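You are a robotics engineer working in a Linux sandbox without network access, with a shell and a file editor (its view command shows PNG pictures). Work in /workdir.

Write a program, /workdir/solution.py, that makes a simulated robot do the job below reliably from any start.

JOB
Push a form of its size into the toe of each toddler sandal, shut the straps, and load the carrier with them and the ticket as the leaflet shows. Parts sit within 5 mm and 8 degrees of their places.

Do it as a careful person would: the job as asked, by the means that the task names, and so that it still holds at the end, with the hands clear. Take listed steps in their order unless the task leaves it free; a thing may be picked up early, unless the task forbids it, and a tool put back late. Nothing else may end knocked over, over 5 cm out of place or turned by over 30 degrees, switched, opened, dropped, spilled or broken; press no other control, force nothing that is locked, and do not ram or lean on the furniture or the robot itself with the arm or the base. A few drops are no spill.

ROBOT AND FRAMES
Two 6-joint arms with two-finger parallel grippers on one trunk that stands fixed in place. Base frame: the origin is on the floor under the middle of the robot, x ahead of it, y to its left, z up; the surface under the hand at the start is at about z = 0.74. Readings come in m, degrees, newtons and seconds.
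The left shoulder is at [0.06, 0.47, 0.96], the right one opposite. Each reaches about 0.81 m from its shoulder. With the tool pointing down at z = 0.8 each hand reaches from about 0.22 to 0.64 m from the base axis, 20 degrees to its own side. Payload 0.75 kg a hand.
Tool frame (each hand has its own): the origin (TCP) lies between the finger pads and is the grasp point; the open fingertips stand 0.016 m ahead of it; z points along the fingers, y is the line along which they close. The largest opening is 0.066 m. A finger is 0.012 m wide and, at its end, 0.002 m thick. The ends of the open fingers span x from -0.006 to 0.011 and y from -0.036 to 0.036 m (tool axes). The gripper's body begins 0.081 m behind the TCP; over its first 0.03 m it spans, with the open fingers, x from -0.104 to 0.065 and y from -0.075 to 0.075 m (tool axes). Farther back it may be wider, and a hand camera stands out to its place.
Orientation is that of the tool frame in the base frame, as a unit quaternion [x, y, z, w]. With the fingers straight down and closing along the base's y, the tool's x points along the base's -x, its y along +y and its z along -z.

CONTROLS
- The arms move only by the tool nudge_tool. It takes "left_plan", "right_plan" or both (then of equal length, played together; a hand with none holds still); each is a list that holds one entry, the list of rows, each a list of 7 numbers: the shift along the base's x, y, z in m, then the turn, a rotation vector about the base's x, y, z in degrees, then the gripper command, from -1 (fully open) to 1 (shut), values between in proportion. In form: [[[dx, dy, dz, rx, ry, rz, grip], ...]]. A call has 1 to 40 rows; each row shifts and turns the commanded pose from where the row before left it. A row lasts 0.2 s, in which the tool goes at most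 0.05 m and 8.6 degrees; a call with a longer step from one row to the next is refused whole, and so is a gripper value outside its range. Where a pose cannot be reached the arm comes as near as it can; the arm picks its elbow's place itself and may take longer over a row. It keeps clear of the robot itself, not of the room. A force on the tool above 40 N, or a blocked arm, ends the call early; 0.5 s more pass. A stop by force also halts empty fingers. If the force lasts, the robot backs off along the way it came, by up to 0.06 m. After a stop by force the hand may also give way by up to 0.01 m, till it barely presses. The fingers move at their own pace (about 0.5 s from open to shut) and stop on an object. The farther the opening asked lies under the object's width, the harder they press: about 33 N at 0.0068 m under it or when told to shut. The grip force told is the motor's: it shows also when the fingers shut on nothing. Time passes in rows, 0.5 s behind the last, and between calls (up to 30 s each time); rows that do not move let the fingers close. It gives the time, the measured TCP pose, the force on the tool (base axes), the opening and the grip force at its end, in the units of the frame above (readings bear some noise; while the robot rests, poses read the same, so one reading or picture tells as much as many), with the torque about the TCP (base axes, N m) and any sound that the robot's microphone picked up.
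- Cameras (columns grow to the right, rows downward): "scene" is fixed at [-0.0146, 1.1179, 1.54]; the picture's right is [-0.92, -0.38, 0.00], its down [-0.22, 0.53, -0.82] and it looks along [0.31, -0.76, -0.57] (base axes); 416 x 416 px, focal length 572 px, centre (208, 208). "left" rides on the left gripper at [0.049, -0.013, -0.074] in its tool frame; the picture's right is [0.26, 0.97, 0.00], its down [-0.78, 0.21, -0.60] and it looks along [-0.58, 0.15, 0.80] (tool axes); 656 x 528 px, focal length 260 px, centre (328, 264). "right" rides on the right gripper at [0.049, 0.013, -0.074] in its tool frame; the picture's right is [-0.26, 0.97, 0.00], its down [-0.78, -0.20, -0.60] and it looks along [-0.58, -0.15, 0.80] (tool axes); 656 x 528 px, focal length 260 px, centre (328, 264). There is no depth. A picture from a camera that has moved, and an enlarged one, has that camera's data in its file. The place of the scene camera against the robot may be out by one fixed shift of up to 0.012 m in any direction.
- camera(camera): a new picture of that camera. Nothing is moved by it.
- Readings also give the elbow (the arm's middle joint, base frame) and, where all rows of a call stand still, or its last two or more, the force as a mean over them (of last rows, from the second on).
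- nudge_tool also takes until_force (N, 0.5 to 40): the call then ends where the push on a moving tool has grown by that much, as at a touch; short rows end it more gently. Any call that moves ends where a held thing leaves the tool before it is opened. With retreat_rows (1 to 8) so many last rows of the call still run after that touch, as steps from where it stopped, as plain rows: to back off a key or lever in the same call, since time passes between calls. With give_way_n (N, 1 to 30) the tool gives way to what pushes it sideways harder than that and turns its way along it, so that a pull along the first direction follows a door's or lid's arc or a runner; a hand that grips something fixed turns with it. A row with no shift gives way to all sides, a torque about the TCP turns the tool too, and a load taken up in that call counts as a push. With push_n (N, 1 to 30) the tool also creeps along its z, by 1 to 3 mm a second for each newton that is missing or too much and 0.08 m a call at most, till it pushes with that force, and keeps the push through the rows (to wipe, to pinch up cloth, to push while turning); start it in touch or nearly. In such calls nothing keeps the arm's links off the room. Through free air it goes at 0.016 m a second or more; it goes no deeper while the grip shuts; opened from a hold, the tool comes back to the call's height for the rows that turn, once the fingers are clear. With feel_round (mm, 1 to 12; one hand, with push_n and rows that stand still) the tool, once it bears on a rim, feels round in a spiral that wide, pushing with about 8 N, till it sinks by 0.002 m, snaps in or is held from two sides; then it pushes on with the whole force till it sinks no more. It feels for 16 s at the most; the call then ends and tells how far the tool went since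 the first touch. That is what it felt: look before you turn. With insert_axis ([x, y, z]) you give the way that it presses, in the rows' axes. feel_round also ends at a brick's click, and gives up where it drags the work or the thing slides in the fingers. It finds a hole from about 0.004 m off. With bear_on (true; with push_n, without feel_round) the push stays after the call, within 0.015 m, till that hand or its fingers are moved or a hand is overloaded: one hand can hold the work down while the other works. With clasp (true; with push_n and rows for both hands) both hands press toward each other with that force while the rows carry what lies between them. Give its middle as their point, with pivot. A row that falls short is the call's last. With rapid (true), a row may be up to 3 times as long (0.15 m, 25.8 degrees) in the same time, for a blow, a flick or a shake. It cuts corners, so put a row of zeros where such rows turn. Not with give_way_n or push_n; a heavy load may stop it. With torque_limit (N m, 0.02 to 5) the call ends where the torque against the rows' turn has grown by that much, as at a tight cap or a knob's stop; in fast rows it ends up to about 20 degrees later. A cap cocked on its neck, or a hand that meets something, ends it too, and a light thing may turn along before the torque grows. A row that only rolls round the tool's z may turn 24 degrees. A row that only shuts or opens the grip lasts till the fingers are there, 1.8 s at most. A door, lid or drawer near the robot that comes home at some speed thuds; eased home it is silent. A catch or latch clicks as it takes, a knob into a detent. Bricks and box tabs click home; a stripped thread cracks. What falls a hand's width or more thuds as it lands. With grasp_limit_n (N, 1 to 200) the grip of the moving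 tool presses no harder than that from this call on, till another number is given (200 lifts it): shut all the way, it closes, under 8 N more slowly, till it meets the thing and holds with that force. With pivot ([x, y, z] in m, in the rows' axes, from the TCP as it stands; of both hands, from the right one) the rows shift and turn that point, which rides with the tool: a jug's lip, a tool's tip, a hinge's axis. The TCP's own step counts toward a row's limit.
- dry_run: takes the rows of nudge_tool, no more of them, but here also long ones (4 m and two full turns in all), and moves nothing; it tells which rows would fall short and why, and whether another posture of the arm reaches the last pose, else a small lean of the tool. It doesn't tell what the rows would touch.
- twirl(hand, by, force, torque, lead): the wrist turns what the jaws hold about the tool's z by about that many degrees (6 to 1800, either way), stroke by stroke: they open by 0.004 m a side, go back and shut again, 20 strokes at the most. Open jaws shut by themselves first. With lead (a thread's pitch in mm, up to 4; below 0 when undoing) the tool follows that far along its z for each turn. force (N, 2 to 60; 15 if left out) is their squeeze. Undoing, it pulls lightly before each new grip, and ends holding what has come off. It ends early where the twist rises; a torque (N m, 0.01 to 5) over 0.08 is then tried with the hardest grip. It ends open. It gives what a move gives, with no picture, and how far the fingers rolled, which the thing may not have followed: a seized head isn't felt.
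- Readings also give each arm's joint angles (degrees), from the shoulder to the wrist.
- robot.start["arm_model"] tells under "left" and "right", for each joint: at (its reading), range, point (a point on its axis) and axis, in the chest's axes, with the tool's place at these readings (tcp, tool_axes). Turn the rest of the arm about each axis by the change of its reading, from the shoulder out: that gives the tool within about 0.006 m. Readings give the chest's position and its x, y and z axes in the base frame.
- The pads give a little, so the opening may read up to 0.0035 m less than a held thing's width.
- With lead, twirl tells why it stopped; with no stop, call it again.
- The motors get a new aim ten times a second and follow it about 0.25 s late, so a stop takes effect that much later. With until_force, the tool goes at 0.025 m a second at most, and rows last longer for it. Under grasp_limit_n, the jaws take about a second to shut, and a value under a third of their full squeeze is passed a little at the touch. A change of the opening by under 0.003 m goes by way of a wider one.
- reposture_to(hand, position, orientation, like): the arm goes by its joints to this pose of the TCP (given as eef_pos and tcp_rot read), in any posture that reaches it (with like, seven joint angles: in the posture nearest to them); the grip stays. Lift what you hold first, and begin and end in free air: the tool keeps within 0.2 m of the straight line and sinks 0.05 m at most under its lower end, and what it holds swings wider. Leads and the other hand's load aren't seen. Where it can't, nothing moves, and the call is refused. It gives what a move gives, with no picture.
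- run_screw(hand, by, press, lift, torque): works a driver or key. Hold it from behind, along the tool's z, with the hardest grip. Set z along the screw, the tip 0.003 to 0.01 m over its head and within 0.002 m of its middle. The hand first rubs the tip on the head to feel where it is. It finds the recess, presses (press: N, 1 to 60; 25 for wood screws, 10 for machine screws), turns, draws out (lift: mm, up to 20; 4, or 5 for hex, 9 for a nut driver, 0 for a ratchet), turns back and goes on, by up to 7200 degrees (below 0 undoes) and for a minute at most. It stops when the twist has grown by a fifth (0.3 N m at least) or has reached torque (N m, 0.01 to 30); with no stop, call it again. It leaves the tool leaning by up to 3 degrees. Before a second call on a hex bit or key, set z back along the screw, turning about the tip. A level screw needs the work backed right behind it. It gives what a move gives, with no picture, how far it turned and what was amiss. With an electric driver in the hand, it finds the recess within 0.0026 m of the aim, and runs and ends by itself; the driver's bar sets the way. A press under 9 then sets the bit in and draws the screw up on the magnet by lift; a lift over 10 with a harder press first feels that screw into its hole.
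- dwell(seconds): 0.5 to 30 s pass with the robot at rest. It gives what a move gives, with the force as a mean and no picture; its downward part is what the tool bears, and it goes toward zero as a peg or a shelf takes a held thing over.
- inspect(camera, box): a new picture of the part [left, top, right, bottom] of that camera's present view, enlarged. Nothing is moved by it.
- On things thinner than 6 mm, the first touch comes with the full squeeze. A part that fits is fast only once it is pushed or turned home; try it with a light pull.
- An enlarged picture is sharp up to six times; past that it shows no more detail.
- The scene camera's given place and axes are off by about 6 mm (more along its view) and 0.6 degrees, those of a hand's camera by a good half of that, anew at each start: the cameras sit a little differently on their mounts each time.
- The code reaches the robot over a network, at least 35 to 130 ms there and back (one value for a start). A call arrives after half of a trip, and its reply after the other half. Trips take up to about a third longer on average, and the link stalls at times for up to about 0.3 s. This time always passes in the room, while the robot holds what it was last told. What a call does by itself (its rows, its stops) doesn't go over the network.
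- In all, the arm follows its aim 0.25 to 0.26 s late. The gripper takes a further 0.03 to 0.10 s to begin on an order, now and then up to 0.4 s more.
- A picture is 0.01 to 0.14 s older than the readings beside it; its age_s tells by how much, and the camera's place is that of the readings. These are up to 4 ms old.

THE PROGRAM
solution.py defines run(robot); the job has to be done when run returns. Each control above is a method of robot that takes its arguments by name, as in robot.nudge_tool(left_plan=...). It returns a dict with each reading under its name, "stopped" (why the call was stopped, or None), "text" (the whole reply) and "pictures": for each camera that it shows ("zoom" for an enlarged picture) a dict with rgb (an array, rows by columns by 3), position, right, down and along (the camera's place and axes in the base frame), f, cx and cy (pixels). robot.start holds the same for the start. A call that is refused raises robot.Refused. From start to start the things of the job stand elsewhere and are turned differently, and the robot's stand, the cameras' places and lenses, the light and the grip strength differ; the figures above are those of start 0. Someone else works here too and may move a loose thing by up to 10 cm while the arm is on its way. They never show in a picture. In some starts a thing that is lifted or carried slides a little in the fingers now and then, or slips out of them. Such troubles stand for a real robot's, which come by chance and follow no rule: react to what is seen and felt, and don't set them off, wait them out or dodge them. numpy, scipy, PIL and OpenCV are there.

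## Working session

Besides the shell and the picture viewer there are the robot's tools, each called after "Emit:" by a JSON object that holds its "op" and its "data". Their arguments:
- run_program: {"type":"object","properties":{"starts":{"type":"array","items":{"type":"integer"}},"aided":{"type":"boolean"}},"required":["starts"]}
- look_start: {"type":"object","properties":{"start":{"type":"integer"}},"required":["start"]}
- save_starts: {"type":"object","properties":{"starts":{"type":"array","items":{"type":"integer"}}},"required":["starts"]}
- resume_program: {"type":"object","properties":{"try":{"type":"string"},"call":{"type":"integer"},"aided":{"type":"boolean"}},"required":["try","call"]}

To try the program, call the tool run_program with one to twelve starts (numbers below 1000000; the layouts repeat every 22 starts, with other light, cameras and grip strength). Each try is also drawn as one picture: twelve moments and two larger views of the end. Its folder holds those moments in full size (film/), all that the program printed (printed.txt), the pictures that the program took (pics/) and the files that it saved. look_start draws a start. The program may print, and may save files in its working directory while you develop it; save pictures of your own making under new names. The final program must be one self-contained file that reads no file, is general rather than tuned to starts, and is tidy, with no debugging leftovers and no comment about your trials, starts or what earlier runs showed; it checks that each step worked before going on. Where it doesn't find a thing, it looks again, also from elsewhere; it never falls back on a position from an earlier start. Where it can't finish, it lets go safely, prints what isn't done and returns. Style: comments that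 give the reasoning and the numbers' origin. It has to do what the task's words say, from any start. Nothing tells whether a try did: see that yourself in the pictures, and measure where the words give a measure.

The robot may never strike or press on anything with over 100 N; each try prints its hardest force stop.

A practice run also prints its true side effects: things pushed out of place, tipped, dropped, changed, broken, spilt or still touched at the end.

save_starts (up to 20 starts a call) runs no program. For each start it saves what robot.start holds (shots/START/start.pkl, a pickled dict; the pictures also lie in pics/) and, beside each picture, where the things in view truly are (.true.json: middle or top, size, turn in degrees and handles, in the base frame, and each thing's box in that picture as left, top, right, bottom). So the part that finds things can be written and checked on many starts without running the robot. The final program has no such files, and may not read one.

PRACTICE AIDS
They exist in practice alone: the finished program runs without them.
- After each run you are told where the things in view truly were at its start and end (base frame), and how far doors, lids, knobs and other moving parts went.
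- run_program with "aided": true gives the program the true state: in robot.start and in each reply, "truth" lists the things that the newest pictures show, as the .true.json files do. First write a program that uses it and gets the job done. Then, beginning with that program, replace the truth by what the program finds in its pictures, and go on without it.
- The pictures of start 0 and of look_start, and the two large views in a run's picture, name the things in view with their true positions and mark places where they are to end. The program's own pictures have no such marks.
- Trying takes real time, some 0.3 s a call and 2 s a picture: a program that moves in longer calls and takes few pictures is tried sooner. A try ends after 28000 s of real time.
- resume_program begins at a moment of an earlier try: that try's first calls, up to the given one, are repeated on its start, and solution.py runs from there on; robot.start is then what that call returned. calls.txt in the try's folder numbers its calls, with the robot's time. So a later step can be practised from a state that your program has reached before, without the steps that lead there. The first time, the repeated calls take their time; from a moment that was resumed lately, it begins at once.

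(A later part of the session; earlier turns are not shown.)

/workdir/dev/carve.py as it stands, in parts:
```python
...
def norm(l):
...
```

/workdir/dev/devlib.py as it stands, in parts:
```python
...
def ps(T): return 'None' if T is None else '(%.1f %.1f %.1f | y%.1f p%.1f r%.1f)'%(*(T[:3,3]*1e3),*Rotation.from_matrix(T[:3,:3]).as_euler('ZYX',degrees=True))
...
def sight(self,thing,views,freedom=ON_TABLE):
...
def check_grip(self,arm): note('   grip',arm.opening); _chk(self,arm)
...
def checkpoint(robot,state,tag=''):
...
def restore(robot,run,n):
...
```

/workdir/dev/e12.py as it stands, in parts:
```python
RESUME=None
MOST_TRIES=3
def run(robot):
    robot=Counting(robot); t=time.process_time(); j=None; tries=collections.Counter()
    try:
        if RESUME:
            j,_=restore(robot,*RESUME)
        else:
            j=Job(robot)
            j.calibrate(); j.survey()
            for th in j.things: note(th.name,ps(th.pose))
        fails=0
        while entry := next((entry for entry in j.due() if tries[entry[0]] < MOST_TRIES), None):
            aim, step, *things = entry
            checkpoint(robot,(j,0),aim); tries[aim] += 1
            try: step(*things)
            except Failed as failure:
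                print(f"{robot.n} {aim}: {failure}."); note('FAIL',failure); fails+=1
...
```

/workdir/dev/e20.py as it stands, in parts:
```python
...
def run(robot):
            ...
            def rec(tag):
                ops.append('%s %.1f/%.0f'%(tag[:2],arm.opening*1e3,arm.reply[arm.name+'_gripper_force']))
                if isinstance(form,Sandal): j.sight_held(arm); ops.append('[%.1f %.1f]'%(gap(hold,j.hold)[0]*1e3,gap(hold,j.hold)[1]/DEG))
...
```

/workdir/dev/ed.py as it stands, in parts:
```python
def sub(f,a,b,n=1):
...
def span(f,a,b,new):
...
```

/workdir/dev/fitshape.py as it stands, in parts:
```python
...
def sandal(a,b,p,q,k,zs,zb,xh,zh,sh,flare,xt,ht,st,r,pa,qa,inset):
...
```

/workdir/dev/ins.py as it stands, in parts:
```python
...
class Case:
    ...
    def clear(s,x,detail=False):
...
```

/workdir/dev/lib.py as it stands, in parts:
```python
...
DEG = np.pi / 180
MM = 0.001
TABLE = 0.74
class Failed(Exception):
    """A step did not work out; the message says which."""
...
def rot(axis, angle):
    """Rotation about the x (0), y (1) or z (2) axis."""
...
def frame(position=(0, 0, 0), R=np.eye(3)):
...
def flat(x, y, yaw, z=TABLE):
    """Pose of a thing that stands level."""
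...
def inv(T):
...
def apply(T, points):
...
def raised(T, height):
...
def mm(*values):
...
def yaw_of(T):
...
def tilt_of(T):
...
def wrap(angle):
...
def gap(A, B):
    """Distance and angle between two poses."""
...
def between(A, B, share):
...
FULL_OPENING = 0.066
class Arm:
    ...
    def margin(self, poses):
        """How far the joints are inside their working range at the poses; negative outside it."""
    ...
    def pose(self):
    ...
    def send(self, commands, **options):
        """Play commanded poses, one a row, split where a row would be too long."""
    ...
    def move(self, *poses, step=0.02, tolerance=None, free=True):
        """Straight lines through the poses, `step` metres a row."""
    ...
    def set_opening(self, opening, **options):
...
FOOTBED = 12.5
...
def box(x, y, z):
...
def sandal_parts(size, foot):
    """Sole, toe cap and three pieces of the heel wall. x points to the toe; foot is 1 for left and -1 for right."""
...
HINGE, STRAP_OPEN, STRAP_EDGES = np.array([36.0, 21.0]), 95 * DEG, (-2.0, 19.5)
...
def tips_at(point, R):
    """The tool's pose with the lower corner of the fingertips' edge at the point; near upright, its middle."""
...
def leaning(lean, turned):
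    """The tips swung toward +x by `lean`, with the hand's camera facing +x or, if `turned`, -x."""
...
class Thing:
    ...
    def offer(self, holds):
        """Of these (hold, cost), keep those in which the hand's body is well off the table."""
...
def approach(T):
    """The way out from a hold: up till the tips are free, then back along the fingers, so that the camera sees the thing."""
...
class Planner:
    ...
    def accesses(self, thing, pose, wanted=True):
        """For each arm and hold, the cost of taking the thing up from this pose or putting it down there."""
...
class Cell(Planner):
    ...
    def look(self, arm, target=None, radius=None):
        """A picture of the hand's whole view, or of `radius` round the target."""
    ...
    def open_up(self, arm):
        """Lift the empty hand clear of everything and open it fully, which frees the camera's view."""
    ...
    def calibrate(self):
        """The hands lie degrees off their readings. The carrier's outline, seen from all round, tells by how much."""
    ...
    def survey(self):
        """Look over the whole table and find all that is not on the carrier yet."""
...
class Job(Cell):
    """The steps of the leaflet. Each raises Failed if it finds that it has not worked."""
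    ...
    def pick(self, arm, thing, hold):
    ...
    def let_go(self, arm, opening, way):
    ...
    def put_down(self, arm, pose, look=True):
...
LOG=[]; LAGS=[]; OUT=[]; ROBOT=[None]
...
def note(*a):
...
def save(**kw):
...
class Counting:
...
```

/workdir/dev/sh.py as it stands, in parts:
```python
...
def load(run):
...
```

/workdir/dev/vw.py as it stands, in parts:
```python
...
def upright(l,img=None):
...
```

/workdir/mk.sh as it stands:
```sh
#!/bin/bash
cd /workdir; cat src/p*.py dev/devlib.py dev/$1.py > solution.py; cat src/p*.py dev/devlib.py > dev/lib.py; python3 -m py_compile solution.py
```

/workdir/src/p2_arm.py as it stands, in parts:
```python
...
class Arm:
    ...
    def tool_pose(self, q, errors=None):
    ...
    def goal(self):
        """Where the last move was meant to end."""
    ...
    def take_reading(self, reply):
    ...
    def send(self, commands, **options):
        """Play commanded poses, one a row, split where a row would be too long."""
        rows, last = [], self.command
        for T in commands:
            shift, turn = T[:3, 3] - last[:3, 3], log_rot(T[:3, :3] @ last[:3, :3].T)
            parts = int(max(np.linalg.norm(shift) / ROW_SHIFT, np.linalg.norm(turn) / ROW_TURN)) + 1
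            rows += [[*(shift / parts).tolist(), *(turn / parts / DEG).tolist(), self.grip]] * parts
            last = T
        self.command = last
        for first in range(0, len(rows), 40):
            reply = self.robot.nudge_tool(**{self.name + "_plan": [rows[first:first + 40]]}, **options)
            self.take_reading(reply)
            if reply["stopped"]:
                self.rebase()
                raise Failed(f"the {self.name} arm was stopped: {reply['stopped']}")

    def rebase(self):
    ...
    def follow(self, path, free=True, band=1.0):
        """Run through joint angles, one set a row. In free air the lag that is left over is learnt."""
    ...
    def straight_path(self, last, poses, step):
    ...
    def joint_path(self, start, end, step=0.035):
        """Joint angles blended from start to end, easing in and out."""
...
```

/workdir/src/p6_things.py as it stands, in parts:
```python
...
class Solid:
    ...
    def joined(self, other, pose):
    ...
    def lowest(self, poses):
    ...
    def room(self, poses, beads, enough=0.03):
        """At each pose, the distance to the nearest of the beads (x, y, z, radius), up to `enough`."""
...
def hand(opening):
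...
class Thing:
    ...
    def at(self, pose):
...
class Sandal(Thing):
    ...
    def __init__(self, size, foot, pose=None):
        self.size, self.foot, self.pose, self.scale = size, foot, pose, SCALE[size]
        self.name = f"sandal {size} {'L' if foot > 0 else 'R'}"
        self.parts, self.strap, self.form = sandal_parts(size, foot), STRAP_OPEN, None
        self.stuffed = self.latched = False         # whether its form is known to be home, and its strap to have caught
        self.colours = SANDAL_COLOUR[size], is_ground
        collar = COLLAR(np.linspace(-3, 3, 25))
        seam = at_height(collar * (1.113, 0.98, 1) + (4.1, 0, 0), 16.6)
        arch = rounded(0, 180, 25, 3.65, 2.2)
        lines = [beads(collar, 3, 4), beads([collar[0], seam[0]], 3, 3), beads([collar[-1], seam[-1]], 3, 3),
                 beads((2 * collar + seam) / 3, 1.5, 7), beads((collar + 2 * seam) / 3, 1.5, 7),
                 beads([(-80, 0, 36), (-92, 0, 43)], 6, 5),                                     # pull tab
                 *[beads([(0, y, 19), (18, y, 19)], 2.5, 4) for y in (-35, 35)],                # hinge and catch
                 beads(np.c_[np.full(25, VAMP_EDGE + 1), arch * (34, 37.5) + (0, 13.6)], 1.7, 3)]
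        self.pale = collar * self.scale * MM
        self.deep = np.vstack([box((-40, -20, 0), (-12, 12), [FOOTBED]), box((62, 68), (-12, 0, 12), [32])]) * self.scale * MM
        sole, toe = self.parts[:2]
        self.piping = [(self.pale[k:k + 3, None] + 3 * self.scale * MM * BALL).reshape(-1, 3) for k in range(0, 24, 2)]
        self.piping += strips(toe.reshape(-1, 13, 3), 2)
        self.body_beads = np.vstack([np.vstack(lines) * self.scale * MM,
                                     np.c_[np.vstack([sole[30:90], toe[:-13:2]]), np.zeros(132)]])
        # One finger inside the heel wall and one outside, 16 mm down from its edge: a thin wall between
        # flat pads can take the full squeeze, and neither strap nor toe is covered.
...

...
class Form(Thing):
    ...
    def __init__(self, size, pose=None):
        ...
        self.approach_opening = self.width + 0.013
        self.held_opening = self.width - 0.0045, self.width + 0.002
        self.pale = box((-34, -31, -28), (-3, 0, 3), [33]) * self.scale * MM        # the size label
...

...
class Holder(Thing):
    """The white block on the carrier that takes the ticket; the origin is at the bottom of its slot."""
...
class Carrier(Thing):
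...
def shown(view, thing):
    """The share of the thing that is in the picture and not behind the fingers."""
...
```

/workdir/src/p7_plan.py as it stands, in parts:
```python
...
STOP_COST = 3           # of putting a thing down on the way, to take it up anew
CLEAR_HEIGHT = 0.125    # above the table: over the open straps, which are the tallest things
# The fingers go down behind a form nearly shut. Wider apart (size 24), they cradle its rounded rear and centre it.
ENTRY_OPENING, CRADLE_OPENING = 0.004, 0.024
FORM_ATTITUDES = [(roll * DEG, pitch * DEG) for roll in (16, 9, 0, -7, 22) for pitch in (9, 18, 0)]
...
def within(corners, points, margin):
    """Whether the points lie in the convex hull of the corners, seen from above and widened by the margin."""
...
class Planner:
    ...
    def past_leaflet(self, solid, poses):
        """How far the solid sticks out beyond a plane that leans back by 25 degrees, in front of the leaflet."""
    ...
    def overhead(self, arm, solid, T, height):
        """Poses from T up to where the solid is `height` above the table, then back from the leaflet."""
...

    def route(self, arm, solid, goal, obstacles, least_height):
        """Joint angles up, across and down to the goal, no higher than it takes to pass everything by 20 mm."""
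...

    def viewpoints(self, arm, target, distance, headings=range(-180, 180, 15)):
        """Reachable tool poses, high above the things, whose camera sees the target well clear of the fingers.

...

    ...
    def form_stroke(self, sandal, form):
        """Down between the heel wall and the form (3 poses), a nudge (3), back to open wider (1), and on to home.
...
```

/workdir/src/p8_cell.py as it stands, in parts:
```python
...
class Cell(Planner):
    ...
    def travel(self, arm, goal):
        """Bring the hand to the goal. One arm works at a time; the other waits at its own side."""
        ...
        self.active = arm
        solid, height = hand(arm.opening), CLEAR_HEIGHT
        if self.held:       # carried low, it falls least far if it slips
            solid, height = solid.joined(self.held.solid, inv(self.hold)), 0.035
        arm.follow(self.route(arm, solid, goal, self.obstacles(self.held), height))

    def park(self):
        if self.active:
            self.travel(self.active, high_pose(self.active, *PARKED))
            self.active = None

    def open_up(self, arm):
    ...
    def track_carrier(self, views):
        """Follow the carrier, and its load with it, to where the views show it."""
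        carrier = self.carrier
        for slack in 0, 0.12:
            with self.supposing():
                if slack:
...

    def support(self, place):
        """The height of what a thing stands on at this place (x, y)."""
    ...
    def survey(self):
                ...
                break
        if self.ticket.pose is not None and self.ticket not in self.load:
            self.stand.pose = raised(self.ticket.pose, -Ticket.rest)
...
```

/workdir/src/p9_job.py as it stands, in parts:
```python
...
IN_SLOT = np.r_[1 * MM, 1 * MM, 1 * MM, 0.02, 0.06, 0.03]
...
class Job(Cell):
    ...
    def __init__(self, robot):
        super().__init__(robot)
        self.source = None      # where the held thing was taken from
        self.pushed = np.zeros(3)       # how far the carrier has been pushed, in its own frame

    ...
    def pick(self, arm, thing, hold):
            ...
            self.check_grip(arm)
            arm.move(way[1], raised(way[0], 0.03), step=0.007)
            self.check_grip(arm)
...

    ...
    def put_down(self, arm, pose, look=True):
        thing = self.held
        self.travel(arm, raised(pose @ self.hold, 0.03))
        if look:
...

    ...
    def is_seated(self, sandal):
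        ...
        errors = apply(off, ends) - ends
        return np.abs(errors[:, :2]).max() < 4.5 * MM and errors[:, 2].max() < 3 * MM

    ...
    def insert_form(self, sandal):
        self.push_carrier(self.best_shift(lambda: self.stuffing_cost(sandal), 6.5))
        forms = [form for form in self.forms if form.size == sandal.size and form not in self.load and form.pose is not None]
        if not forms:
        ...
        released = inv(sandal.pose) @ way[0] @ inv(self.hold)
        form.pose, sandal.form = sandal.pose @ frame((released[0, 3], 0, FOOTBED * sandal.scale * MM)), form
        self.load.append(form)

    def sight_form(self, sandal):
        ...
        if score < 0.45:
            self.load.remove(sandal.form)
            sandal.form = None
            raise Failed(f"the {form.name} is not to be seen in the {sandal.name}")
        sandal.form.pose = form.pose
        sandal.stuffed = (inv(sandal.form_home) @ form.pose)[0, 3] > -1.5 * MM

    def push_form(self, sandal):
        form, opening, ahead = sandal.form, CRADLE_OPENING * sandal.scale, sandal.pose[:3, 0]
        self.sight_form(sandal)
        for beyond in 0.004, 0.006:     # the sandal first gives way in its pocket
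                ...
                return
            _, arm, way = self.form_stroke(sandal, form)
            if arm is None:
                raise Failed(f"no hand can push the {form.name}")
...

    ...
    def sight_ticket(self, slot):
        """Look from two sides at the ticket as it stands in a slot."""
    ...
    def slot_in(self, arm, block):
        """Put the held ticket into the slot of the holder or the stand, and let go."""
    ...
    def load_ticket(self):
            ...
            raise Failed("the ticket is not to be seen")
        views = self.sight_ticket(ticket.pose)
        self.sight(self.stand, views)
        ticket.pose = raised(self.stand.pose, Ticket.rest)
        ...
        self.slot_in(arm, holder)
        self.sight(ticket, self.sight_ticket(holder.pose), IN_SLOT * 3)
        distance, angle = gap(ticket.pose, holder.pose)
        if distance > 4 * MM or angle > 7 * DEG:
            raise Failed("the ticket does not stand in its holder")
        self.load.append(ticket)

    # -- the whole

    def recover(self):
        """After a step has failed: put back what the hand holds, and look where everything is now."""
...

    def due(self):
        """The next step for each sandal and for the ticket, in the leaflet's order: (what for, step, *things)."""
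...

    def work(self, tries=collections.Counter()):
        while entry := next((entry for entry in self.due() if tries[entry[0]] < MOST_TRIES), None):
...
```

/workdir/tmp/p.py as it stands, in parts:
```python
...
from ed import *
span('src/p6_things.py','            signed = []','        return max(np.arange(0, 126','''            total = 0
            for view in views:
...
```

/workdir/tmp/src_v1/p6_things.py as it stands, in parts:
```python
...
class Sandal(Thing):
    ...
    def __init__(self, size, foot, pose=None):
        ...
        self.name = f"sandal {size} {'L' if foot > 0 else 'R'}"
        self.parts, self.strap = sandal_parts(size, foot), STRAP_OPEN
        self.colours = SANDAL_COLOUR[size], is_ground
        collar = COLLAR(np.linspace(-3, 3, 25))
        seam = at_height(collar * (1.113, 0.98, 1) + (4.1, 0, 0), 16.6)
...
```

Emit:
{"op": "run_program", "data": {"starts": [0,50,53], "aided": true}}

```text
start 0: the program ran to its end; ended at 590 s after 207 calls; force stops 0; side effects: none; picture: runs/044_start0/film.png
truly, at the start (base frame, m): sandal carrier middle [0.554, 0.085, 0.754], turned -90.0 degrees; pink left toddler sandal middle [0.39, -0.281, 0.77], turned -10.0 degrees; large toe form middle [0.307, 0.271, 0.757], turned 121.0 degrees; pink right toddler sandal middle [0.514, 0.456, 0.77], turned -176.0 degrees; large toe form middle [0.349, -0.017, 0.757], turned 155.0 degrees; yellow left toddler sandal middle [0.562, -0.236, 0.767], turned 8.0 degrees; small toe form middle [0.358, 0.087, 0.756], turned 38.0 degrees; yellow right toddler sandal middle [0.353, 0.456, 0.767], turned 149.0 degrees; small toe form middle [0.346, -0.131, 0.756], turned 69.0 degrees; lot ticket middle [0.741, -0.185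, 0.785], turned -58.0 degrees; pink left toddler sandal strap middle [0.455, -0.278, 0.797], turned to 95.1 degrees (shut 0.0, open 125.0); yellow right toddler sandal strap middle [0.394, 0.415, 0.79], turned to 95.1 degrees (shut 0.0, open 125.0); yellow left toddler sandal strap middle [0.616, -0.214, 0.791], turned to 95.0 degrees (shut 0.0, open 125.0); pink right toddler sandal strap middle [0.578, 0.446, 0.796], turned to 95.1 degrees (shut 0.0, open 125.0)
truly, at the end (base frame, m): sandal carrier middle [0.554, 0.085, 0.754], turned -90.0 degrees; pink left toddler sandal middle [0.39, -0.281, 0.77], turned -10.0 degrees; large toe form middle [0.289, 0.279, 0.757], turned -130.0 degrees; pink right toddler sandal middle [0.514, 0.456, 0.77], turned -176.0 degrees; large toe form middle [0.349, -0.017, 0.757], turned 155.0 degrees; yellow left toddler sandal middle [0.562, -0.236, 0.767], turned 8.0 degrees; small toe form middle [0.358, 0.087, 0.756], turned 38.0 degrees; yellow right toddler sandal middle [0.353, 0.456, 0.767], turned 149.0 degrees; small toe form middle [0.346, -0.131, 0.756], turned 69.0 degrees; lot ticket middle [0.741, -0.185, 0.785], turned -58.0 degrees; yellow right toddler sandal strap middle [0.394, 0.415, 0.79], turned to 95.1 degrees (shut 0.0, open 125.0); pink right toddler sandal strap middle [0.578, 0.446, 0.796], turned to 95.1 degrees (shut 0.0, open 125.0); pink left toddler sandal strap middle [0.455, -0.278, 0.797], turned to 95.1 degrees (shut 0.0, open 125.0)
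truly, parts that move: pink left toddler sandal strap turns from 0 (shut) to 125 (open) degrees: 95.1 at the start, 95.1 to 95.1 on the way, 95.1 at the end; yellow right toddler sandal strap turns from 0 (shut) to 125 (open) degrees: 95.1 at the start, 95.1 to 95.1 on the way, 95.1 at the end; yellow left toddler sandal strap turns from 0 (shut) to 125 (open) degrees: 95 at the start, 95 to 95 on the way, 95 at the end; pink right toddler sandal strap turns from 0 (shut) to 125 (open) degrees: 95.1 at the start, 95.1 to 95.1 on the way, 95.1 at the end

start 50: the program ran to its end; ended at 661 s after 271 calls; force stops 0; side effects: none; picture: runs/044_start50/film.png
truly, at the start (base frame, m): sandal carrier middle [0.531, -0.095, 0.754], turned -88.0 degrees; pink left toddler sandal middle [0.321, -0.478, 0.77], turned 19.0 degrees; large toe form middle [0.337, 0.14, 0.757], turned 180.0 degrees; pink right toddler sandal middle [0.577, 0.229, 0.77], turned -84.0 degrees; large toe form middle [0.327, -0.126, 0.757], turned 30.0 degrees; yellow left toddler sandal middle [0.509, -0.411, 0.767], turned 8.0 degrees; small toe form middle [0.327, 0.007, 0.756], turned 102.0 degrees; yellow right toddler sandal middle [0.376, 0.281, 0.767], turned -28.0 degrees; small toe form middle [0.349, -0.291, 0.756], turned -139.0 degrees; lot ticket middle [0.616, -0.46, 0.785], turned -54.0 degrees; pink left toddler sandal strap middle [0.376, -0.442, 0.797], turned to 95.1 degrees (shut 0.0, open 125.0); yellow left toddler sandal strap middle [0.563, -0.389, 0.791], turned to 95.1 degrees (shut 0.0, open 125.0); yellow right toddler sandal strap middle [0.333, 0.32, 0.79], turned to 95.1 degrees (shut 0.0, open 125.0); pink right toddler sandal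 strap middle [0.585, 0.294, 0.796], turned to 95.1 degrees (shut 0.0, open 125.0); ticket stand middle [0.616, -0.46, 0.752], turned -54.0 degrees
truly, at the end (base frame, m): sandal carrier middle [0.531, -0.095, 0.754], turned -88.0 degrees; pink left toddler sandal middle [0.321, -0.478, 0.77], turned 19.0 degrees; large toe form middle [0.337, 0.14, 0.757], turned 180.0 degrees; pink right toddler sandal middle [0.577, 0.229, 0.77], turned -84.0 degrees; large toe form middle [0.327, -0.126, 0.757], turned 30.0 degrees; yellow left toddler sandal middle [0.509, -0.411, 0.767], turned 8.0 degrees; small toe form middle [0.327, 0.007, 0.756], turned 102.0 degrees; yellow right toddler sandal middle [0.376, 0.281, 0.767], turned -28.0 degrees; small toe form middle [0.354, -0.311, 0.756], turned 172.0 degrees; lot ticket middle [0.616, -0.46, 0.785], turned -54.0 degrees; pink left toddler sandal strap middle [0.376, -0.442, 0.797], turned to 95.1 degrees (shut 0.0, open 125.0); yellow left toddler sandal strap middle [0.563, -0.389, 0.791], turned to 95.1 degrees (shut 0.0, open 125.0); yellow right toddler sandal strap middle [0.333, 0.32, 0.79], turned to 95.1 degrees (shut 0.0, open 125.0); ticket stand middle [0.616, -0.46, 0.752], turned -54.0 degrees
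truly, parts that move: pink left toddler sandal strap turns from 0 (shut) to 125 (open) degrees: 95.1 at the start, 95.1 to 95.1 on the way, 95.1 at the end; yellow left toddler sandal strap turns from 0 (shut) to 125 (open) degrees: 95.1 at the start, 95.1 to 95.1 on the way, 95.1 at the end; yellow right toddler sandal strap turns from 0 (shut) to 125 (open) degrees: 95.1 at the start, 95.1 to 95.1 on the way, 95.1 at the end; pink right toddler sandal strap turns from 0 (shut) to 125 (open) degrees: 95.1 at the start, 95.1 to 95.1 on the way, 95.1 at the end

start 53: the program ran to its end; ended at 988 s after 395 calls; force stops 0; side effects: none; picture: runs/044_start53/film.png
truly, at the start (base frame, m): sandal carrier middle [0.556, -0.055, 0.754], turned -87.0 degrees; pink left toddler sandal middle [0.373, -0.481, 0.77], turned -42.0 degrees; large toe form middle [0.374, 0.09, 0.757], turned -148.0 degrees; pink right toddler sandal middle [0.626, 0.307, 0.77], turned -84.0 degrees; large toe form middle [0.337, -0.127, 0.757], turned -91.0 degrees; yellow left toddler sandal middle [0.571, -0.416, 0.767], turned 128.0 degrees; small toe form middle [0.315, -0.011, 0.756], turned 9.0 degrees; yellow right toddler sandal middle [0.407, 0.248, 0.767], turned -118.0 degrees; small toe form middle [0.333, -0.215, 0.756], turned -10.0 degrees; lot ticket middle [0.744, -0.322, 0.785], turned -123.0 degrees; yellow left toddler sandal strap middle [0.525, -0.38, 0.791], turned to 95.1 degrees (shut 0.0, open 125.0); pink left toddler sandal strap middle [0.43, -0.513, 0.797], turned to 95.1 degrees (shut 0.0, open 125.0); yellow right toddler sandal strap middle [0.445, 0.292, 0.79], turned to 95.1 degrees (shut 0.0, open 125.0); ticket stand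 middle [0.744, -0.322, 0.752], turned -123.0 degrees
truly, at the end (base frame, m): sandal carrier middle [0.556, -0.055, 0.754], turned -87.0 degrees; pink left toddler sandal middle [0.373, -0.481, 0.77], turned -42.0 degrees; large toe form middle [0.374, 0.09, 0.757], turned -148.0 degrees; pink right toddler sandal middle [0.626, 0.307, 0.77], turned -84.0 degrees; large toe form middle [0.336, -0.118, 0.757], turned -92.0 degrees; yellow left toddler sandal middle [0.571, -0.416, 0.767], turned 128.0 degrees; small toe form middle [0.315, -0.011, 0.756], turned 9.0 degrees; yellow right toddler sandal middle [0.407, 0.248, 0.767], turned -118.0 degrees; small toe form middle [0.391, -0.164, 0.756], turned -63.0 degrees; lot ticket middle [0.744, -0.322, 0.785], turned -123.0 degrees; yellow left toddler sandal strap middle [0.525, -0.38, 0.791], turned to 95.1 degrees (shut 0.0, open 125.0); pink left toddler sandal strap middle [0.43, -0.513, 0.797], turned to 95.1 degrees (shut 0.0, open 125.0); yellow right toddler sandal strap middle [0.445, 0.292, 0.79], turned to 95.1 degrees (shut 0.0, open 125.0); ticket stand middle [0.744, -0.322, 0.752], turned -123.0 degrees
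truly, parts that move: yellow left toddler sandal strap turns from 0 (shut) to 125 (open) degrees: 95.1 at the start, 95.1 to 95.1 on the way, 95.1 at the end; pink left toddler sandal strap turns from 0 (shut) to 125 (open) degrees: 95.1 at the start, 95.1 to 95.1 on the way, 95.1 at the end; yellow right toddler sandal strap turns from 0 (shut) to 125 (open) degrees: 95.1 at the start, 95.1 to 95.1 on the way, 95.1 at the end; pink right toddler sandal strap turns from 0 (shut) to 125 (open) degrees: 95.1 at the start, 95.1 to 95.1 on the way, 95.1 at the end
```

```bash
cd /workdir; python3 dev/r22.py 044; cat runs/044_start*/printed.txt; python3 - <<'E'
import pickle,glob,numpy as np,collections
by=collections.defaultdict(list)
L=lambda H:np.degrees(np.arctan2(H[0,2],-H[2,2]))
for d in sorted(glob.glob('runs/044_start*')):
    for r in pickle.load(open(d+'/log.pkl','rb'))['R']:
        if 'hold' in r: by[r['c']].append(('L' if r['lost'] else '')+'>'.join('%.0f'%L(o[3][0]) for o in r['ops'] if o[3]))
for k in sorted(by): print(k,' '.join(by[k]))
E
```

```text
start0 42 8,20,-7: _ _ _ _ _ _ | 8,30,-7: _ _ _ _ _ _ | 8,42,-7: _ _ _ _ _ _ | 8,30,-13: _ _ _ _ _ _ | 8,42,-13: _ _ _ _ _ _ | 20,35,-9: _ _ _ _ _ _ | 8,12,-9: ROL@51/37 ok0 ok0 PIT@39/39 ok-2 ok-5
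start50 42 8,20,-7: _ _ ok1 SPI@22/36 _ _ | 8,30,-7: _ _ ok29 _ _ _ | 8,42,-7: _ _ _ _ _ _ | 8,30,-13: _ _ _ _ _ _ | 8,42,-13: _ _ _ _ _ _ | 20,35,-9: _ _ _ _ _ _ | 8,12,-9: ok0 SPI@-77/33 ok-2 ok1 ok0 SPI@-7/33
start53 42 8,20,-7: ROL@-10/29 ok46 ok0 SPI@-64/30 _ _ | 8,30,-7: _ ok6 ok11 _ _ _ | 8,42,-7: _ SHI@-19/35 ok2 _ _ _ | 8,30,-13: _ ROL@-29/43? along its way ok3 _ _ _ | 8,42,-13: _ ok11 ok3 _ _ _ | 20,35,-9: _ ok4 ok100 _ _ _ | 8,12,-9: SPI@-19/32 ok0 PIC@-13/59 _ _ _
(8, 12, -9) L12 12>13 12>13 L12 12>13 12>12 12>12 L11 12>12 11>11 12>12 L11 L12 12>12
(8, 20, -7) 20>20 L20 L21 18>25 20>20 L20
(8, 30, -13) L32 32>32
(8, 30, -7) 31>36 31>31 31>30
(8, 42, -13) 42>40 40>41
(8, 42, -7) L45 41>41
(20, 35, -9) 36>37 36>39
```

```bash
cd /workdir; cat > dev/e24.py <<'E'
def relocate(j,arm,form,robot):
    j.held=None
    try: arm.set_opening(.066,grasp_limit_n=200); j.open_up(arm); j.look(arm)
    except Failed: j.open_up(arm); j.look(arm)
    T=[t for t in robot.truth if ('large' if form.size==24 else 'small')+' toe form' in t['name']]; t=min(T,key=lambda t:np.linalg.norm(np.subtract(t['centre'],form.pose[:3,3])),default=None)
    if t: form.pose=flat(*t['centre'][:2],(t['yaw']+90)*DEG); return t['tilt'],0
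CONDS=[dict(),dict(z=-1),dict(z=6),dict(pos=1.2),dict(lean=35),dict(force=1.5),dict(roll=8),dict(x=-16),dict(slow=1),dict(force=25)]
def run(robot):
    robot=Counting(robot); R=[]; t0=time.time()
    try:
        j=Job(robot); j.calibrate(); j.survey()
        forms=[f for f in j.forms if f.pose is not None]
        ease=lambda f:min((abs(np.linalg.norm((f.pose[:3,3]-a.shoulder)[:2])-.45),k) for k,a in enumerate(j.arms))
        forms.sort(key=ease)
        for cond in CONDS*8:
            if not forms or time.time()-t0>2100: break
            C=dict(dict(z=1.5,lean=20,force=8,x=-8,roll=0,pos=0,slow=0),**cond)
            form=forms[0]; k=ease(form)[1]; arm=j.arms[k]; form.held_opening=(0.03,0.056); form.grip_force=8
            d=form.pose[:3,3]-arm.shoulder; rad=np.arctan2(d[1],d[0])
            for _ in range(5):
                if abs(wrap(yaw_of(form.pose)-rad))<25*DEG: break
                form.offer((tips_at(mm(-10*form.scale,0,1.5),leaning(l*DEG,t)),abs(l-20)/20) for l in (-25,-15,-8,15,20,25) for t in (0,1))
                c=j.accesses(form,form.pose); P=flat(*form.pose[:2,3],rad)
                for sh in 1,.6,.3:
                    G=between(form.pose,P,sh); cc=c+j.accesses(form,G)
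                    if cc.min()<np.inf: break
                else: break
                a,i=np.unravel_index(cc.argmin(),cc.shape); a=j.arms[a]
                try: j.pick(a,form,form.holds[i]); j.put_down(a,G,look=False)
                except Failed: relocate(j,a,form,robot)
            form.grip_force=C['force']
            form.offer([(tips_at(mm(C['x']*form.scale,0,C['z']+28*np.sin(C['roll']*DEG)),rot(0,C['roll']*DEG)@leaning(C['lean']*DEG,0)),0)])
            r=dict(c=str(cond),size=form.size,ops=[],lost=None); R.append(r)
            if j.accesses(form,form.pose)[k,0]==np.inf:
                r['skip']=1
                if not cond: forms.append(forms.pop(0))
                continue
            phase='pick'
            def rec(): r['ops'].append((phase,round(arm.opening*1e3,1),arm.pose.copy()))
            try:
                j.pick(arm,form,form.holds[0]); rec(); T=raised(arm.goal,-0.018); arm.move(T)
                if C['pos']: arm.grip=float(1-2*(arm.opening-C['pos']*MM)/FULL_OPENING); arm.send([arm.command]*3,grasp_limit_n=200); r['force']=arm.reply[arm.name+'_gripper_force']
                sp=lambda a: frame(T[:3,3],rot(2,a*DEG)@T[:3,:3]); A=[a for a in range(-50,51,5) if arm.margin(sp(a))>2*DEG]; r['span']=A[-1]-A[0]
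                for n in range(5):
                    phase='s%d'%n; arm.move(sp(A[0]),T,sp(A[-1]),T,step=.005 if C['slow'] else .02); rec()
                    if arm.opening<r['ops'][0][1]*MM-.002: break
                phase='down'
                arm.move(j.source@j.hold,step=0.01,free=False); form.pose=j.source; j.let_go(arm,form.approach_opening,approach(j.source@j.hold)[1:])
            except Failed as e:
                rec(); r['lost']=phase; r['why']=str(e); r['after']=relocate(j,arm,form,robot)
                if not r['after'] or r['after'][0]>10: forms.remove(form)
    except Exception as e: print('FAILED',repr(e)); note(traceback.format_exc())
    finally: LOG.clear(); save(R=R)
E
cat > dev/r24.py <<'E'
import pickle,sys,glob,numpy as np
by={}
for d in sorted(glob.glob(f'runs/{sys.argv[1]}_start*')):
    R=pickle.load(open(d+'/log.pkl','rb'))['R']; print(d,len(R),np.mean([r['span'] for r in R if 'span' in r]),[r['force'] for r in R if 'force' in r])
    for r in R:
        by.setdefault(r['c'],{}).setdefault(d,[]).append('_' if r.get('skip') else ('P' if r['lost']=='pick' else 'L'+r['lost'][-1]+('' if 'held th' in r['why'] else '?')) if r['lost'] else 'S'+r['ops'][-1][0][-1] if r['ops'][0][1]-r['ops'][-1][1]>2 else 'o')
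for c,v in by.items(): print(c.ljust(16),' | '.join(' '.join(x) for x in v.values()))
E
./mk.sh e24
```

```text
(no output)
```

Emit:
{"op": "run_program", "data": {"starts": [0,50,53], "aided": true}}

```text
start 0: the program ran to its end; ended at 3794 s after 1460 calls; force stops 1, the hardest at 40 N; side effects: none; picture: runs/045_start0/film.png
truly, at the start (base frame, m): sandal carrier middle [0.554, 0.085, 0.754], turned -90.0 degrees; pink left toddler sandal middle [0.39, -0.281, 0.77], turned -10.0 degrees; large toe form middle [0.307, 0.271, 0.757], turned 121.0 degrees; pink right toddler sandal middle [0.514, 0.456, 0.77], turned -176.0 degrees; large toe form middle [0.349, -0.017, 0.757], turned 155.0 degrees; yellow left toddler sandal middle [0.562, -0.236, 0.767], turned 8.0 degrees; small toe form middle [0.358, 0.087, 0.756], turned 38.0 degrees; yellow right toddler sandal middle [0.353, 0.456, 0.767], turned 149.0 degrees; small toe form middle [0.346, -0.131, 0.756], turned 69.0 degrees; lot ticket middle [0.741, -0.185, 0.785], turned -58.0 degrees; pink left toddler sandal strap middle [0.455, -0.278, 0.797], turned to 95.1 degrees (shut 0.0, open 125.0); yellow right toddler sandal strap middle [0.394, 0.415, 0.79], turned to 95.1 degrees (shut 0.0, open 125.0); yellow left toddler sandal strap middle [0.616, -0.214, 0.791], turned to 95.0 degrees (shut 0.0, open 125.0); pink right toddler sandal strap middle [0.578, 0.446, 0.796], turned to 95.1 degrees (shut 0.0, open 125.0)
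truly, at the end (base frame, m): sandal carrier middle [0.555, 0.085, 0.754], turned -90.0 degrees; pink left toddler sandal middle [0.39, -0.281, 0.77], turned -10.0 degrees; large toe form middle [0.307, 0.271, 0.757], turned 121.0 degrees; pink right toddler sandal middle [0.514, 0.456, 0.77], turned -176.0 degrees; large toe form middle [0.346, -0.026, 0.757], turned 158.0 degrees; yellow left toddler sandal middle [0.562, -0.236, 0.767], turned 8.0 degrees; small toe form middle [0.409, 0.047, 0.756], turned -104.0 degrees; yellow right toddler sandal middle [0.353, 0.456, 0.767], turned 149.0 degrees; small toe form middle [0.417, -0.086, 0.756], turned -42.0 degrees; lot ticket middle [0.741, -0.185, 0.785], turned -58.0 degrees; pink left toddler sandal strap middle [0.455, -0.278, 0.797], turned to 95.1 degrees (shut 0.0, open 125.0); yellow left toddler sandal strap middle [0.616, -0.214, 0.791], turned to 95.0 degrees (shut 0.0, open 125.0); yellow right toddler sandal strap middle [0.394, 0.415, 0.79], turned to 95.1 degrees (shut 0.0, open 125.0); leaflet middle [0.793, 0.106, 0.873], turned -89.0 degrees; ticket stand middle [0.741, -0.185, 0.752], turned -58.0 degrees
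truly, parts that move: pink left toddler sandal strap turns from 0 (shut) to 125 (open) degrees: 95.1 at the start, 95.1 to 95.1 on the way, 95.1 at the end; yellow right toddler sandal strap turns from 0 (shut) to 125 (open) degrees: 95.1 at the start, 95.1 to 95.1 on the way, 95.1 at the end; yellow left toddler sandal strap turns from 0 (shut) to 125 (open) degrees: 95 at the start, 95 to 95 on the way, 95 at the end; pink right toddler sandal strap turns from 0 (shut) to 125 (open) degrees: 95.1 at the start, 95.1 to 95.1 on the way, 95.1 at the end

start 50: the program ran to its end; ended at 3052 s after 1334 calls; force stops 0; side effects: none; picture: runs/045_start50/film.png
truly, at the start (base frame, m): sandal carrier middle [0.531, -0.095, 0.754], turned -88.0 degrees; pink left toddler sandal middle [0.321, -0.478, 0.77], turned 19.0 degrees; large toe form middle [0.337, 0.14, 0.757], turned 180.0 degrees; pink right toddler sandal middle [0.577, 0.229, 0.77], turned -84.0 degrees; large toe form middle [0.327, -0.126, 0.757], turned 30.0 degrees; yellow left toddler sandal middle [0.509, -0.411, 0.767], turned 8.0 degrees; small toe form middle [0.327, 0.007, 0.756], turned 102.0 degrees; yellow right toddler sandal middle [0.376, 0.281, 0.767], turned -28.0 degrees; small toe form middle [0.349, -0.291, 0.756], turned -139.0 degrees; lot ticket middle [0.616, -0.46, 0.785], turned -54.0 degrees; pink left toddler sandal strap middle [0.376, -0.442, 0.797], turned to 95.1 degrees (shut 0.0, open 125.0); yellow left toddler sandal strap middle [0.563, -0.389, 0.791], turned to 95.1 degrees (shut 0.0, open 125.0); yellow right toddler sandal strap middle [0.333, 0.32, 0.79], turned to 95.1 degrees (shut 0.0, open 125.0); pink right toddler sandal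 strap middle [0.585, 0.294, 0.796], turned to 95.1 degrees (shut 0.0, open 125.0); ticket stand middle [0.616, -0.46, 0.752], turned -54.0 degrees
truly, at the end (base frame, m): sandal carrier middle [0.535, -0.095, 0.754], turned -88.0 degrees; pink left toddler sandal middle [0.321, -0.478, 0.77], turned 19.0 degrees; large toe form middle [0.386, 0.098, 0.757], turned -152.0 degrees; pink right toddler sandal middle [0.577, 0.229, 0.77], turned -84.0 degrees; large toe form middle [0.388, -0.008, 0.757], turned -64.0 degrees; yellow left toddler sandal middle [0.509, -0.411, 0.767], turned 8.0 degrees; small toe form middle [0.323, -0.042, 0.756], turned -34.0 degrees; yellow right toddler sandal middle [0.376, 0.281, 0.767], turned -28.0 degrees; small toe form middle [0.35, -0.287, 0.756], turned -58.0 degrees; lot ticket middle [0.616, -0.46, 0.785], turned -54.0 degrees; pink left toddler sandal strap middle [0.376, -0.442, 0.797], turned to 95.1 degrees (shut 0.0, open 125.0); yellow left toddler sandal strap middle [0.563, -0.389, 0.791], turned to 95.1 degrees (shut 0.0, open 125.0); yellow right toddler sandal strap middle [0.333, 0.32, 0.79], turned to 95.1 degrees (shut 0.0, open 125.0); ticket stand middle [0.616, -0.46, 0.752], turned -54.0 degrees
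truly, parts that move: pink left toddler sandal strap turns from 0 (shut) to 125 (open) degrees: 95.1 at the start, 95.1 to 95.1 on the way, 95.1 at the end; yellow left toddler sandal strap turns from 0 (shut) to 125 (open) degrees: 95.1 at the start, 95.1 to 95.1 on the way, 95.1 at the end; yellow right toddler sandal strap turns from 0 (shut) to 125 (open) degrees: 95.1 at the start, 95.1 to 95.1 on the way, 95.1 at the end; pink right toddler sandal strap turns from 0 (shut) to 125 (open) degrees: 95.1 at the start, 95.1 to 95.1 on the way, 95.1 at the end

start 53: the program ran to its end; ended at 3714 s after 1341 calls; force stops 0; side effects: none; picture: runs/045_start53/film.png
truly, at the start (base frame, m): sandal carrier middle [0.556, -0.055, 0.754], turned -87.0 degrees; pink left toddler sandal middle [0.373, -0.481, 0.77], turned -42.0 degrees; large toe form middle [0.374, 0.09, 0.757], turned -148.0 degrees; pink right toddler sandal middle [0.626, 0.307, 0.77], turned -84.0 degrees; large toe form middle [0.337, -0.127, 0.757], turned -91.0 degrees; yellow left toddler sandal middle [0.571, -0.416, 0.767], turned 128.0 degrees; small toe form middle [0.315, -0.011, 0.756], turned 9.0 degrees; yellow right toddler sandal middle [0.407, 0.248, 0.767], turned -118.0 degrees; small toe form middle [0.333, -0.215, 0.756], turned -10.0 degrees; lot ticket middle [0.744, -0.322, 0.785], turned -123.0 degrees; yellow left toddler sandal strap middle [0.525, -0.38, 0.791], turned to 95.1 degrees (shut 0.0, open 125.0); pink left toddler sandal strap middle [0.43, -0.513, 0.797], turned to 95.1 degrees (shut 0.0, open 125.0); yellow right toddler sandal strap middle [0.445, 0.292, 0.79], turned to 95.1 degrees (shut 0.0, open 125.0); ticket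 stand middle [0.744, -0.322, 0.752], turned -123.0 degrees
truly, at the end (base frame, m): sandal carrier middle [0.556, -0.055, 0.754], turned -87.0 degrees; pink left toddler sandal middle [0.373, -0.481, 0.77], turned -42.0 degrees; large toe form middle [0.387, 0.09, 0.757], turned -130.0 degrees; pink right toddler sandal middle [0.626, 0.307, 0.77], turned -84.0 degrees; large toe form middle [0.364, -0.072, 0.757], turned -60.0 degrees; yellow left toddler sandal middle [0.571, -0.416, 0.767], turned 128.0 degrees; small toe form middle [0.315, -0.011, 0.756], turned 9.0 degrees; yellow right toddler sandal middle [0.407, 0.248, 0.767], turned -118.0 degrees; small toe form middle [0.333, -0.215, 0.756], turned -10.0 degrees; lot ticket middle [0.744, -0.322, 0.785], turned -123.0 degrees; yellow right toddler sandal strap middle [0.445, 0.292, 0.79], turned to 95.1 degrees (shut 0.0, open 125.0); pink left toddler sandal strap middle [0.43, -0.513, 0.797], turned to 95.1 degrees (shut 0.0, open 125.0); pink right toddler sandal strap middle [0.634, 0.372, 0.796], turned to 95.1 degrees (shut 0.0, open 125.0); yellow left toddler sandal strap middle [0.525, -0.38, 0.791], turned to 95.1 degrees (shut 0.0, open 125.0); leaflet middle [0.801, -0.013, 0.873], turned -90.0 degrees
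truly, parts that move: yellow left toddler sandal strap turns from 0 (shut) to 125 (open) degrees: 95.1 at the start, 95.1 to 95.1 on the way, 95.1 at the end; pink left toddler sandal strap turns from 0 (shut) to 125 (open) degrees: 95.1 at the start, 95.1 to 95.1 on the way, 95.1 at the end; yellow right toddler sandal strap turns from 0 (shut) to 125 (open) degrees: 95.1 at the start, 95.1 to 95.1 on the way, 95.1 at the end; pink right toddler sandal strap turns from 0 (shut) to 125 (open) degrees: 95.1 at the start, 95.1 to 95.1 on the way, 95.1 at the end
```

```bash
cd /workdir; python3 dev/r24.py 045; cat runs/045_start*/printed.txt
```

```text
runs/045_start0 80 100.0 [7.6, 7.8, 7.0, 7.6, 7.7, 7.1, 7.4]
runs/045_start50 80 100.0 [6.3, 5.3, 5.4, 6.9, 4.9]
runs/045_start53 80 100.0 [4.4, 3.8, 4.7, 4.4, 4.5, 4.7, 4.0]
{}               L0 o o P o _ o L1 | L0 L3 o _ L2 o _ _ | o L1 S3 o L2 o o _
{'z': -1}        o L2 L0 L0 o o o _ | L0 L0 o o L1 L2 _ _ | o o L0 o L3 o L2 o
{'z': 6}         o o P L4 o L4 o _ | o L0 L2 L0 o L2 L3 _ | S4 o S3 L0 S3 L3 L3 o
{'pos': 1.2}     o o o L2 o o L0 _ | L4 o P o P L0 o _ | o o o L3 o o _ L3
{'lean': 35}     L0? _ L0? _ _ L0? _ _ | _ _ L0? _ L0? _ L0? _ | _ L0? _ _ _ L0? _ L0?
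{'force': 1.5}   L0 o o o o o L0 _ | L1 o _ L1 o L0 _ _ | o o o o o L1 _ L0
{'roll': 8}      P P P P P P o _ | P P P P P P P P | P P P P P P P P
{'x': -16}       L3 o L1 o o o L0 _ | L0 o S0 o S0 L3 o _ | o S2 S3 o L3 o _ L3
{'slow': 1}      L2 o P o L4 o L0 _ | P L3 _ o L0 L2 _ _ | o o o o L0 L0 _ L0
{'force': 25}    P P P P P P P _ | P P _ P o P _ _ | L4 L3 P P P S1 _ P
```

```bash
cd /workdir; python3 - <<'E'
import sys; sys.path.insert(0,'dev')
from ed import *
A='src/p2_arm.py'; T='src/p6_things.py'; P='src/p7_plan.py'; C='src/p8_cell.py'; J='src/p9_job.py'
sub(A,"""            reply = self.robot.nudge_tool(**{self.name + "_plan": [rows[first:first + 40]]}, **options)
            self.take_reading(reply)
""","""            try:
                reply = self.robot.nudge_tool(**{self.name + "_plan": [rows[first:first + 40]]}, **options)
            except self.robot.Refused as refusal:
                reply = dict(self.reply, stopped=str(refusal), text="")
            self.take_reading(reply)
""")
sub(T,"self.held_opening = self.width - 0.0045, self.width + 0.002","self.held_opening = 0.7 * self.width, self.width + 0.002")
sub(T,"""        self.parts, self.strap, self.form = sandal_parts(size, foot), STRAP_OPEN, None
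""","""        self.parts, self.strap = sandal_parts(size, foot), STRAP_OPEN
        self.form = None                            # the form in it, with its pose in the sandal's frame
""")
span(P,"    def route(self","    def viewpoints",'''    def route(self, arm, solid, start, goal, obstacles, least_height, clearance):
        """Joint angles up, across and down to the goal, no higher than it takes to pass everything; None if there is no way."""
        for height in np.arange(least_height, 0.3, 0.012):
            out, back = (self.overhead(arm, solid, T, height) for T in (start, goal))
            try:
                legs = arm.straight_path(start, out, 0.015), arm.straight_path(goal, [goal] + back, 0.015)
            except Failed:
                continue
            across = arm.joint_path(legs[0][-1], legs[1][-1])
            poses = [arm.tool_pose(q) for q in across]
            if (solid.lowest(poses).min() > TABLE + least_height - 0.007 and self.past_leaflet(solid, poses).max() < 0.005
                    and solid.room(poses, obstacles).min() > clearance):
                return legs[0] + across + legs[1][-2::-1]
        return None

    def carrying_route(self, arm, thing, hold, goal):
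        """The route on which a slip would do least harm.

        What falls under 3 cm stays upright. So the thing is turned and brought near while it is low over free
        table, and only then lifted over what is in the way.
        """
        solid, obstacles = hand(arm.opening).joined(thing.solid, inv(hold)), self.obstacles(thing)

        def leg(start, end):
            return self.route(arm, solid, start, end, obstacles, CARRYING_HEIGHT, 0.012)

        def harm(path):
            poses = [arm.tool_pose(q) for q in path]
            motion = [np.dot(gap(*pair), (1, 0.3)) for pair in zip(poses, poses[1:])]
            return motion @ np.interp(solid.lowest(poses[1:]) - TABLE, (0.03, 0.06), (0.15, 1))

        here, there = arm.goal @ inv(hold), goal @ inv(hold)
        places = here[:2, 3] + box(np.arange(-0.3, 0.31, 0.03), np.arange(-0.6, 0.61, 0.03), [0])[:, :2]
        halts = np.array([flat(*place, yaw_of(there), TABLE + CARRYING_HEIGHT) for place in places[within(self.floor, places, 0)]]) @ hold
        halts = halts[arm.margin(halts) > 2 * DEG]
        detours = np.linalg.norm(halts[:, None, :2, 3] - [arm.goal[:2, 3], goal[:2, 3]], axis=-1)
        halts, detours = (array[solid.room(halts, obstacles) > 0.014] for array in (halts, detours))
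        chosen = {index for weights in [(0.2, 1), (1, 1), (1, 0.2)] for index in np.argsort(detours @ weights)[:4]}
        legs = [(leg(arm.goal, halts[index]), leg(halts[index], goal)) for index in chosen]
        return min(filter(None, [leg(arm.goal, goal)] + [first + last for first, last in legs if first and last]), key=harm, default=None)

''')
sub(P,"CLEAR_HEIGHT = 0.125    # above the table: over the open straps, which are the tallest things\n","CLEAR_HEIGHT = 0.125    # above the table: over the open straps, which are the tallest things\nCARRYING_HEIGHT = 0.02\n")
span(C,"        solid, height = hand(arm.opening), CLEAR_HEIGHT","    def park",'''        if self.held:
            path = self.carrying_route(arm, self.held, self.hold, goal)
        else:
            path = self.route(arm, hand(arm.opening), arm.goal, goal, self.obstacles(), CLEAR_HEIGHT, 0.02)
        if not path:
            raise Failed(f"there is no free way for the {arm.name} arm")
        arm.follow(path)

''')
sub(C,"""        carrier = self.carrier
        for slack""","""        carrier = self.carrier
        views = sorted(views, key=lambda view: -shown(view, carrier))[:3]
        for slack""")
sub(J,"arm.move(way[1], raised(way[0], 0.03), step=0.007)","arm.move(way[1], raised(way[0], CARRYING_HEIGHT + 0.002), step=0.007)")
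sub(J,"self.travel(arm, raised(pose @ self.hold, 0.03))","self.travel(arm, raised(pose @ self.hold, CARRYING_HEIGHT + 0.005))")
sub(J,"errors[:, 2].max() < 3 * MM","errors[:, 2].max() < 4.3 * MM")
sub(J,"form.size == sandal.size and form not in self.load and form.pose is not None","form.size == sandal.size and form.pose is not None")
sub(J,"""        form.pose, sandal.form = sandal.pose @ frame((released[0, 3], 0, FOOTBED * sandal.scale * MM)), form
        self.load.append(form)
""","""        sandal.form = form.at(frame((released[0, 3], 0, FOOTBED * sandal.scale * MM)))
        self.forms.remove(form)
""")
sub(J,"""            self.load.remove(sandal.form)
            sandal.form = None
""","""            self.forms.append(form)
            sandal.form = None
""")
sub(J,"        sandal.form.pose = form.pose\n","        sandal.form.pose = inv(sandal.pose) @ form.pose\n")
sub(J,"""        form, opening, ahead = sandal.form, CRADLE_OPENING * sandal.scale, sandal.pose[:3, 0]
""","""        opening, ahead = CRADLE_OPENING * sandal.scale, sandal.pose[:3, 0]
""")
sub(J,"""            _, arm, way = self.form_stroke(sandal, form)
""","""            form = sandal.form.at(sandal.pose @ sandal.form.pose)
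            _, arm, way = self.form_stroke(sandal, form)
""")
sub(J,"""        self.sight(ticket, self.sight_ticket(holder.pose), IN_SLOT * 3)
        distance, angle = gap(ticket.pose, holder.pose)
        if distance > 4 * MM or angle > 7 * DEG:
            raise Failed("the ticket does not stand in its holder")
        self.load.append(ticket)
""","""        self.examine_ticket(holder.pose)

    def examine_ticket(self, slot):
        \"\"\"The ticket is part of the load while it stands in the holder; on top of it, it would be 16 mm higher.\"\"\"
        ticket = self.ticket
        if ticket in self.load:
            self.load.remove(ticket)
        self.sight(ticket, self.sight_ticket(slot), IN_SLOT * 3)
        off = inv(slot) @ ticket.pose
        if np.abs(apply(off, ticket.middle) - ticket.middle).max() > 6 * MM or tilt_of(off) > 10 * DEG:
            raise Failed("the ticket does not stand in its holder")
        ticket.pose = slot
        self.load.append(ticket)
""")
sub(J,"""        views = self.sight_ticket(ticket.pose)
        self.sight(self.stand""","""        if gap(ticket.pose, self.carrier.pose @ Carrier.slot)[0] < 0.03:
            return self.examine_ticket(self.carrier.pose @ Carrier.slot)
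        views = self.sight_ticket(ticket.pose)
        self.sight(self.stand""")
sub(C,"if self.ticket.pose is not None and self.ticket not in self.load:","if self.ticket.pose is not None and self.support(self.ticket.pose[:2, 3]) == TABLE:")
span(J,"    def recover(self)","    def due",'''    def free_hand(self, arm):
        """Put back what the hand still holds, and open it."""
        with contextlib.suppress(Failed):       # fingers that have lost their load may take a moment to shut
            arm.send([arm.command] * 4)
        if self.held:
            with contextlib.suppress(Failed):
                self.check_grip(arm)
                if self.held is self.ticket:
                    self.slot_in(arm, Holder().at(self.source))
                else:
                    self.put_down(arm, self.source, look=False)
        if self.held:
            self.held = None
            arm.set_opening(max(arm.opening + 0.007, 0.01), grasp_limit_n=200)
        self.open_up(arm)

    def recover(self):
        """After a step has failed: free the hand, and look where everything is now."""
        for _ in range(3):
            try:
                if self.active:
                    self.free_hand(self.active)
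                return self.survey()
            except Failed as failure:
                print(f"Looking round: {failure}.")

''')
span(J,"    def work(self",None,'''    def attempt(self, aim, step, *things):
        self.tries[aim] += 1
        try:
            step(*things)
        except Failed as failure:
            print(f"Trying to {aim}: {failure}.")
            self.recover()

    def work(self):
        while entry := next((entry for entry in self.due() if self.tries[entry[0]] < MOST_TRIES), None):
            self.attempt(*entry)
''')
sub(J,"        self.source = None ","        self.tries = collections.Counter()\n        self.source = None ")
open('dev/e12.py','w').write('''RESUME=None
MOST_TRIES=4
def run(robot):
    robot=Counting(robot); t=time.process_time(); j=None
    try:
        if RESUME:
            j,_=restore(robot,*RESUME)
        else:
            j=Job(robot)
            j.calibrate(); j.survey()
            for th in j.things: note(th.name,ps(th.pose))
        j.work()
        j.open_up(j.active); j.park()
        print('left',[e[0] for e in j.due()],{k:v for k,v in j.tries.items() if v>1})
    except Exception as e: print('FAILED',repr(e)); note(traceback.format_exc())
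    finally: print('calls',robot.n,'pics',len(LOG),'cpu %.0f'%(time.process_time()-t)); save(errors=[a.errors for a in j.arms],carrier=j.carrier.pose)
''')
s=open('dev/devlib.py').read()
s+='''_attempt=Job.attempt; FAILS=[0]
def attempt(self,aim,*a):
    if FAILS[0]>5: raise RuntimeError('too many failures')
    checkpoint(self.robot,(self,0),aim); return _attempt(self,aim,*a)
Job.attempt=attempt
import builtins
def print(*a):
    if ROBOT[0] and str(a[0]).startswith(('Trying','Looking')): FAILS[0]+=1; note('FAIL',*a); a=(ROBOT[0].n,*a)
    builtins.print(*a)
_cr=Job.carrying_route
def carrying_route(self,arm,thing,hold,goal):
    t=time.process_time(); p=_cr(self,arm,thing,hold,goal)
    if p: h=thing.solid.lowest(np.array([arm.tool_pose(q) for q in p])@inv(hold))-TABLE; note('   carry',len(p),(h[::4]*1e3).round().astype(int),'cpu %.1f'%(time.process_time()-t))
    return p
Job.carrying_route=carrying_route
'''
open('dev/devlib.py','w').write(s)
E
./mk.sh e12
```

```text
(no output)
```

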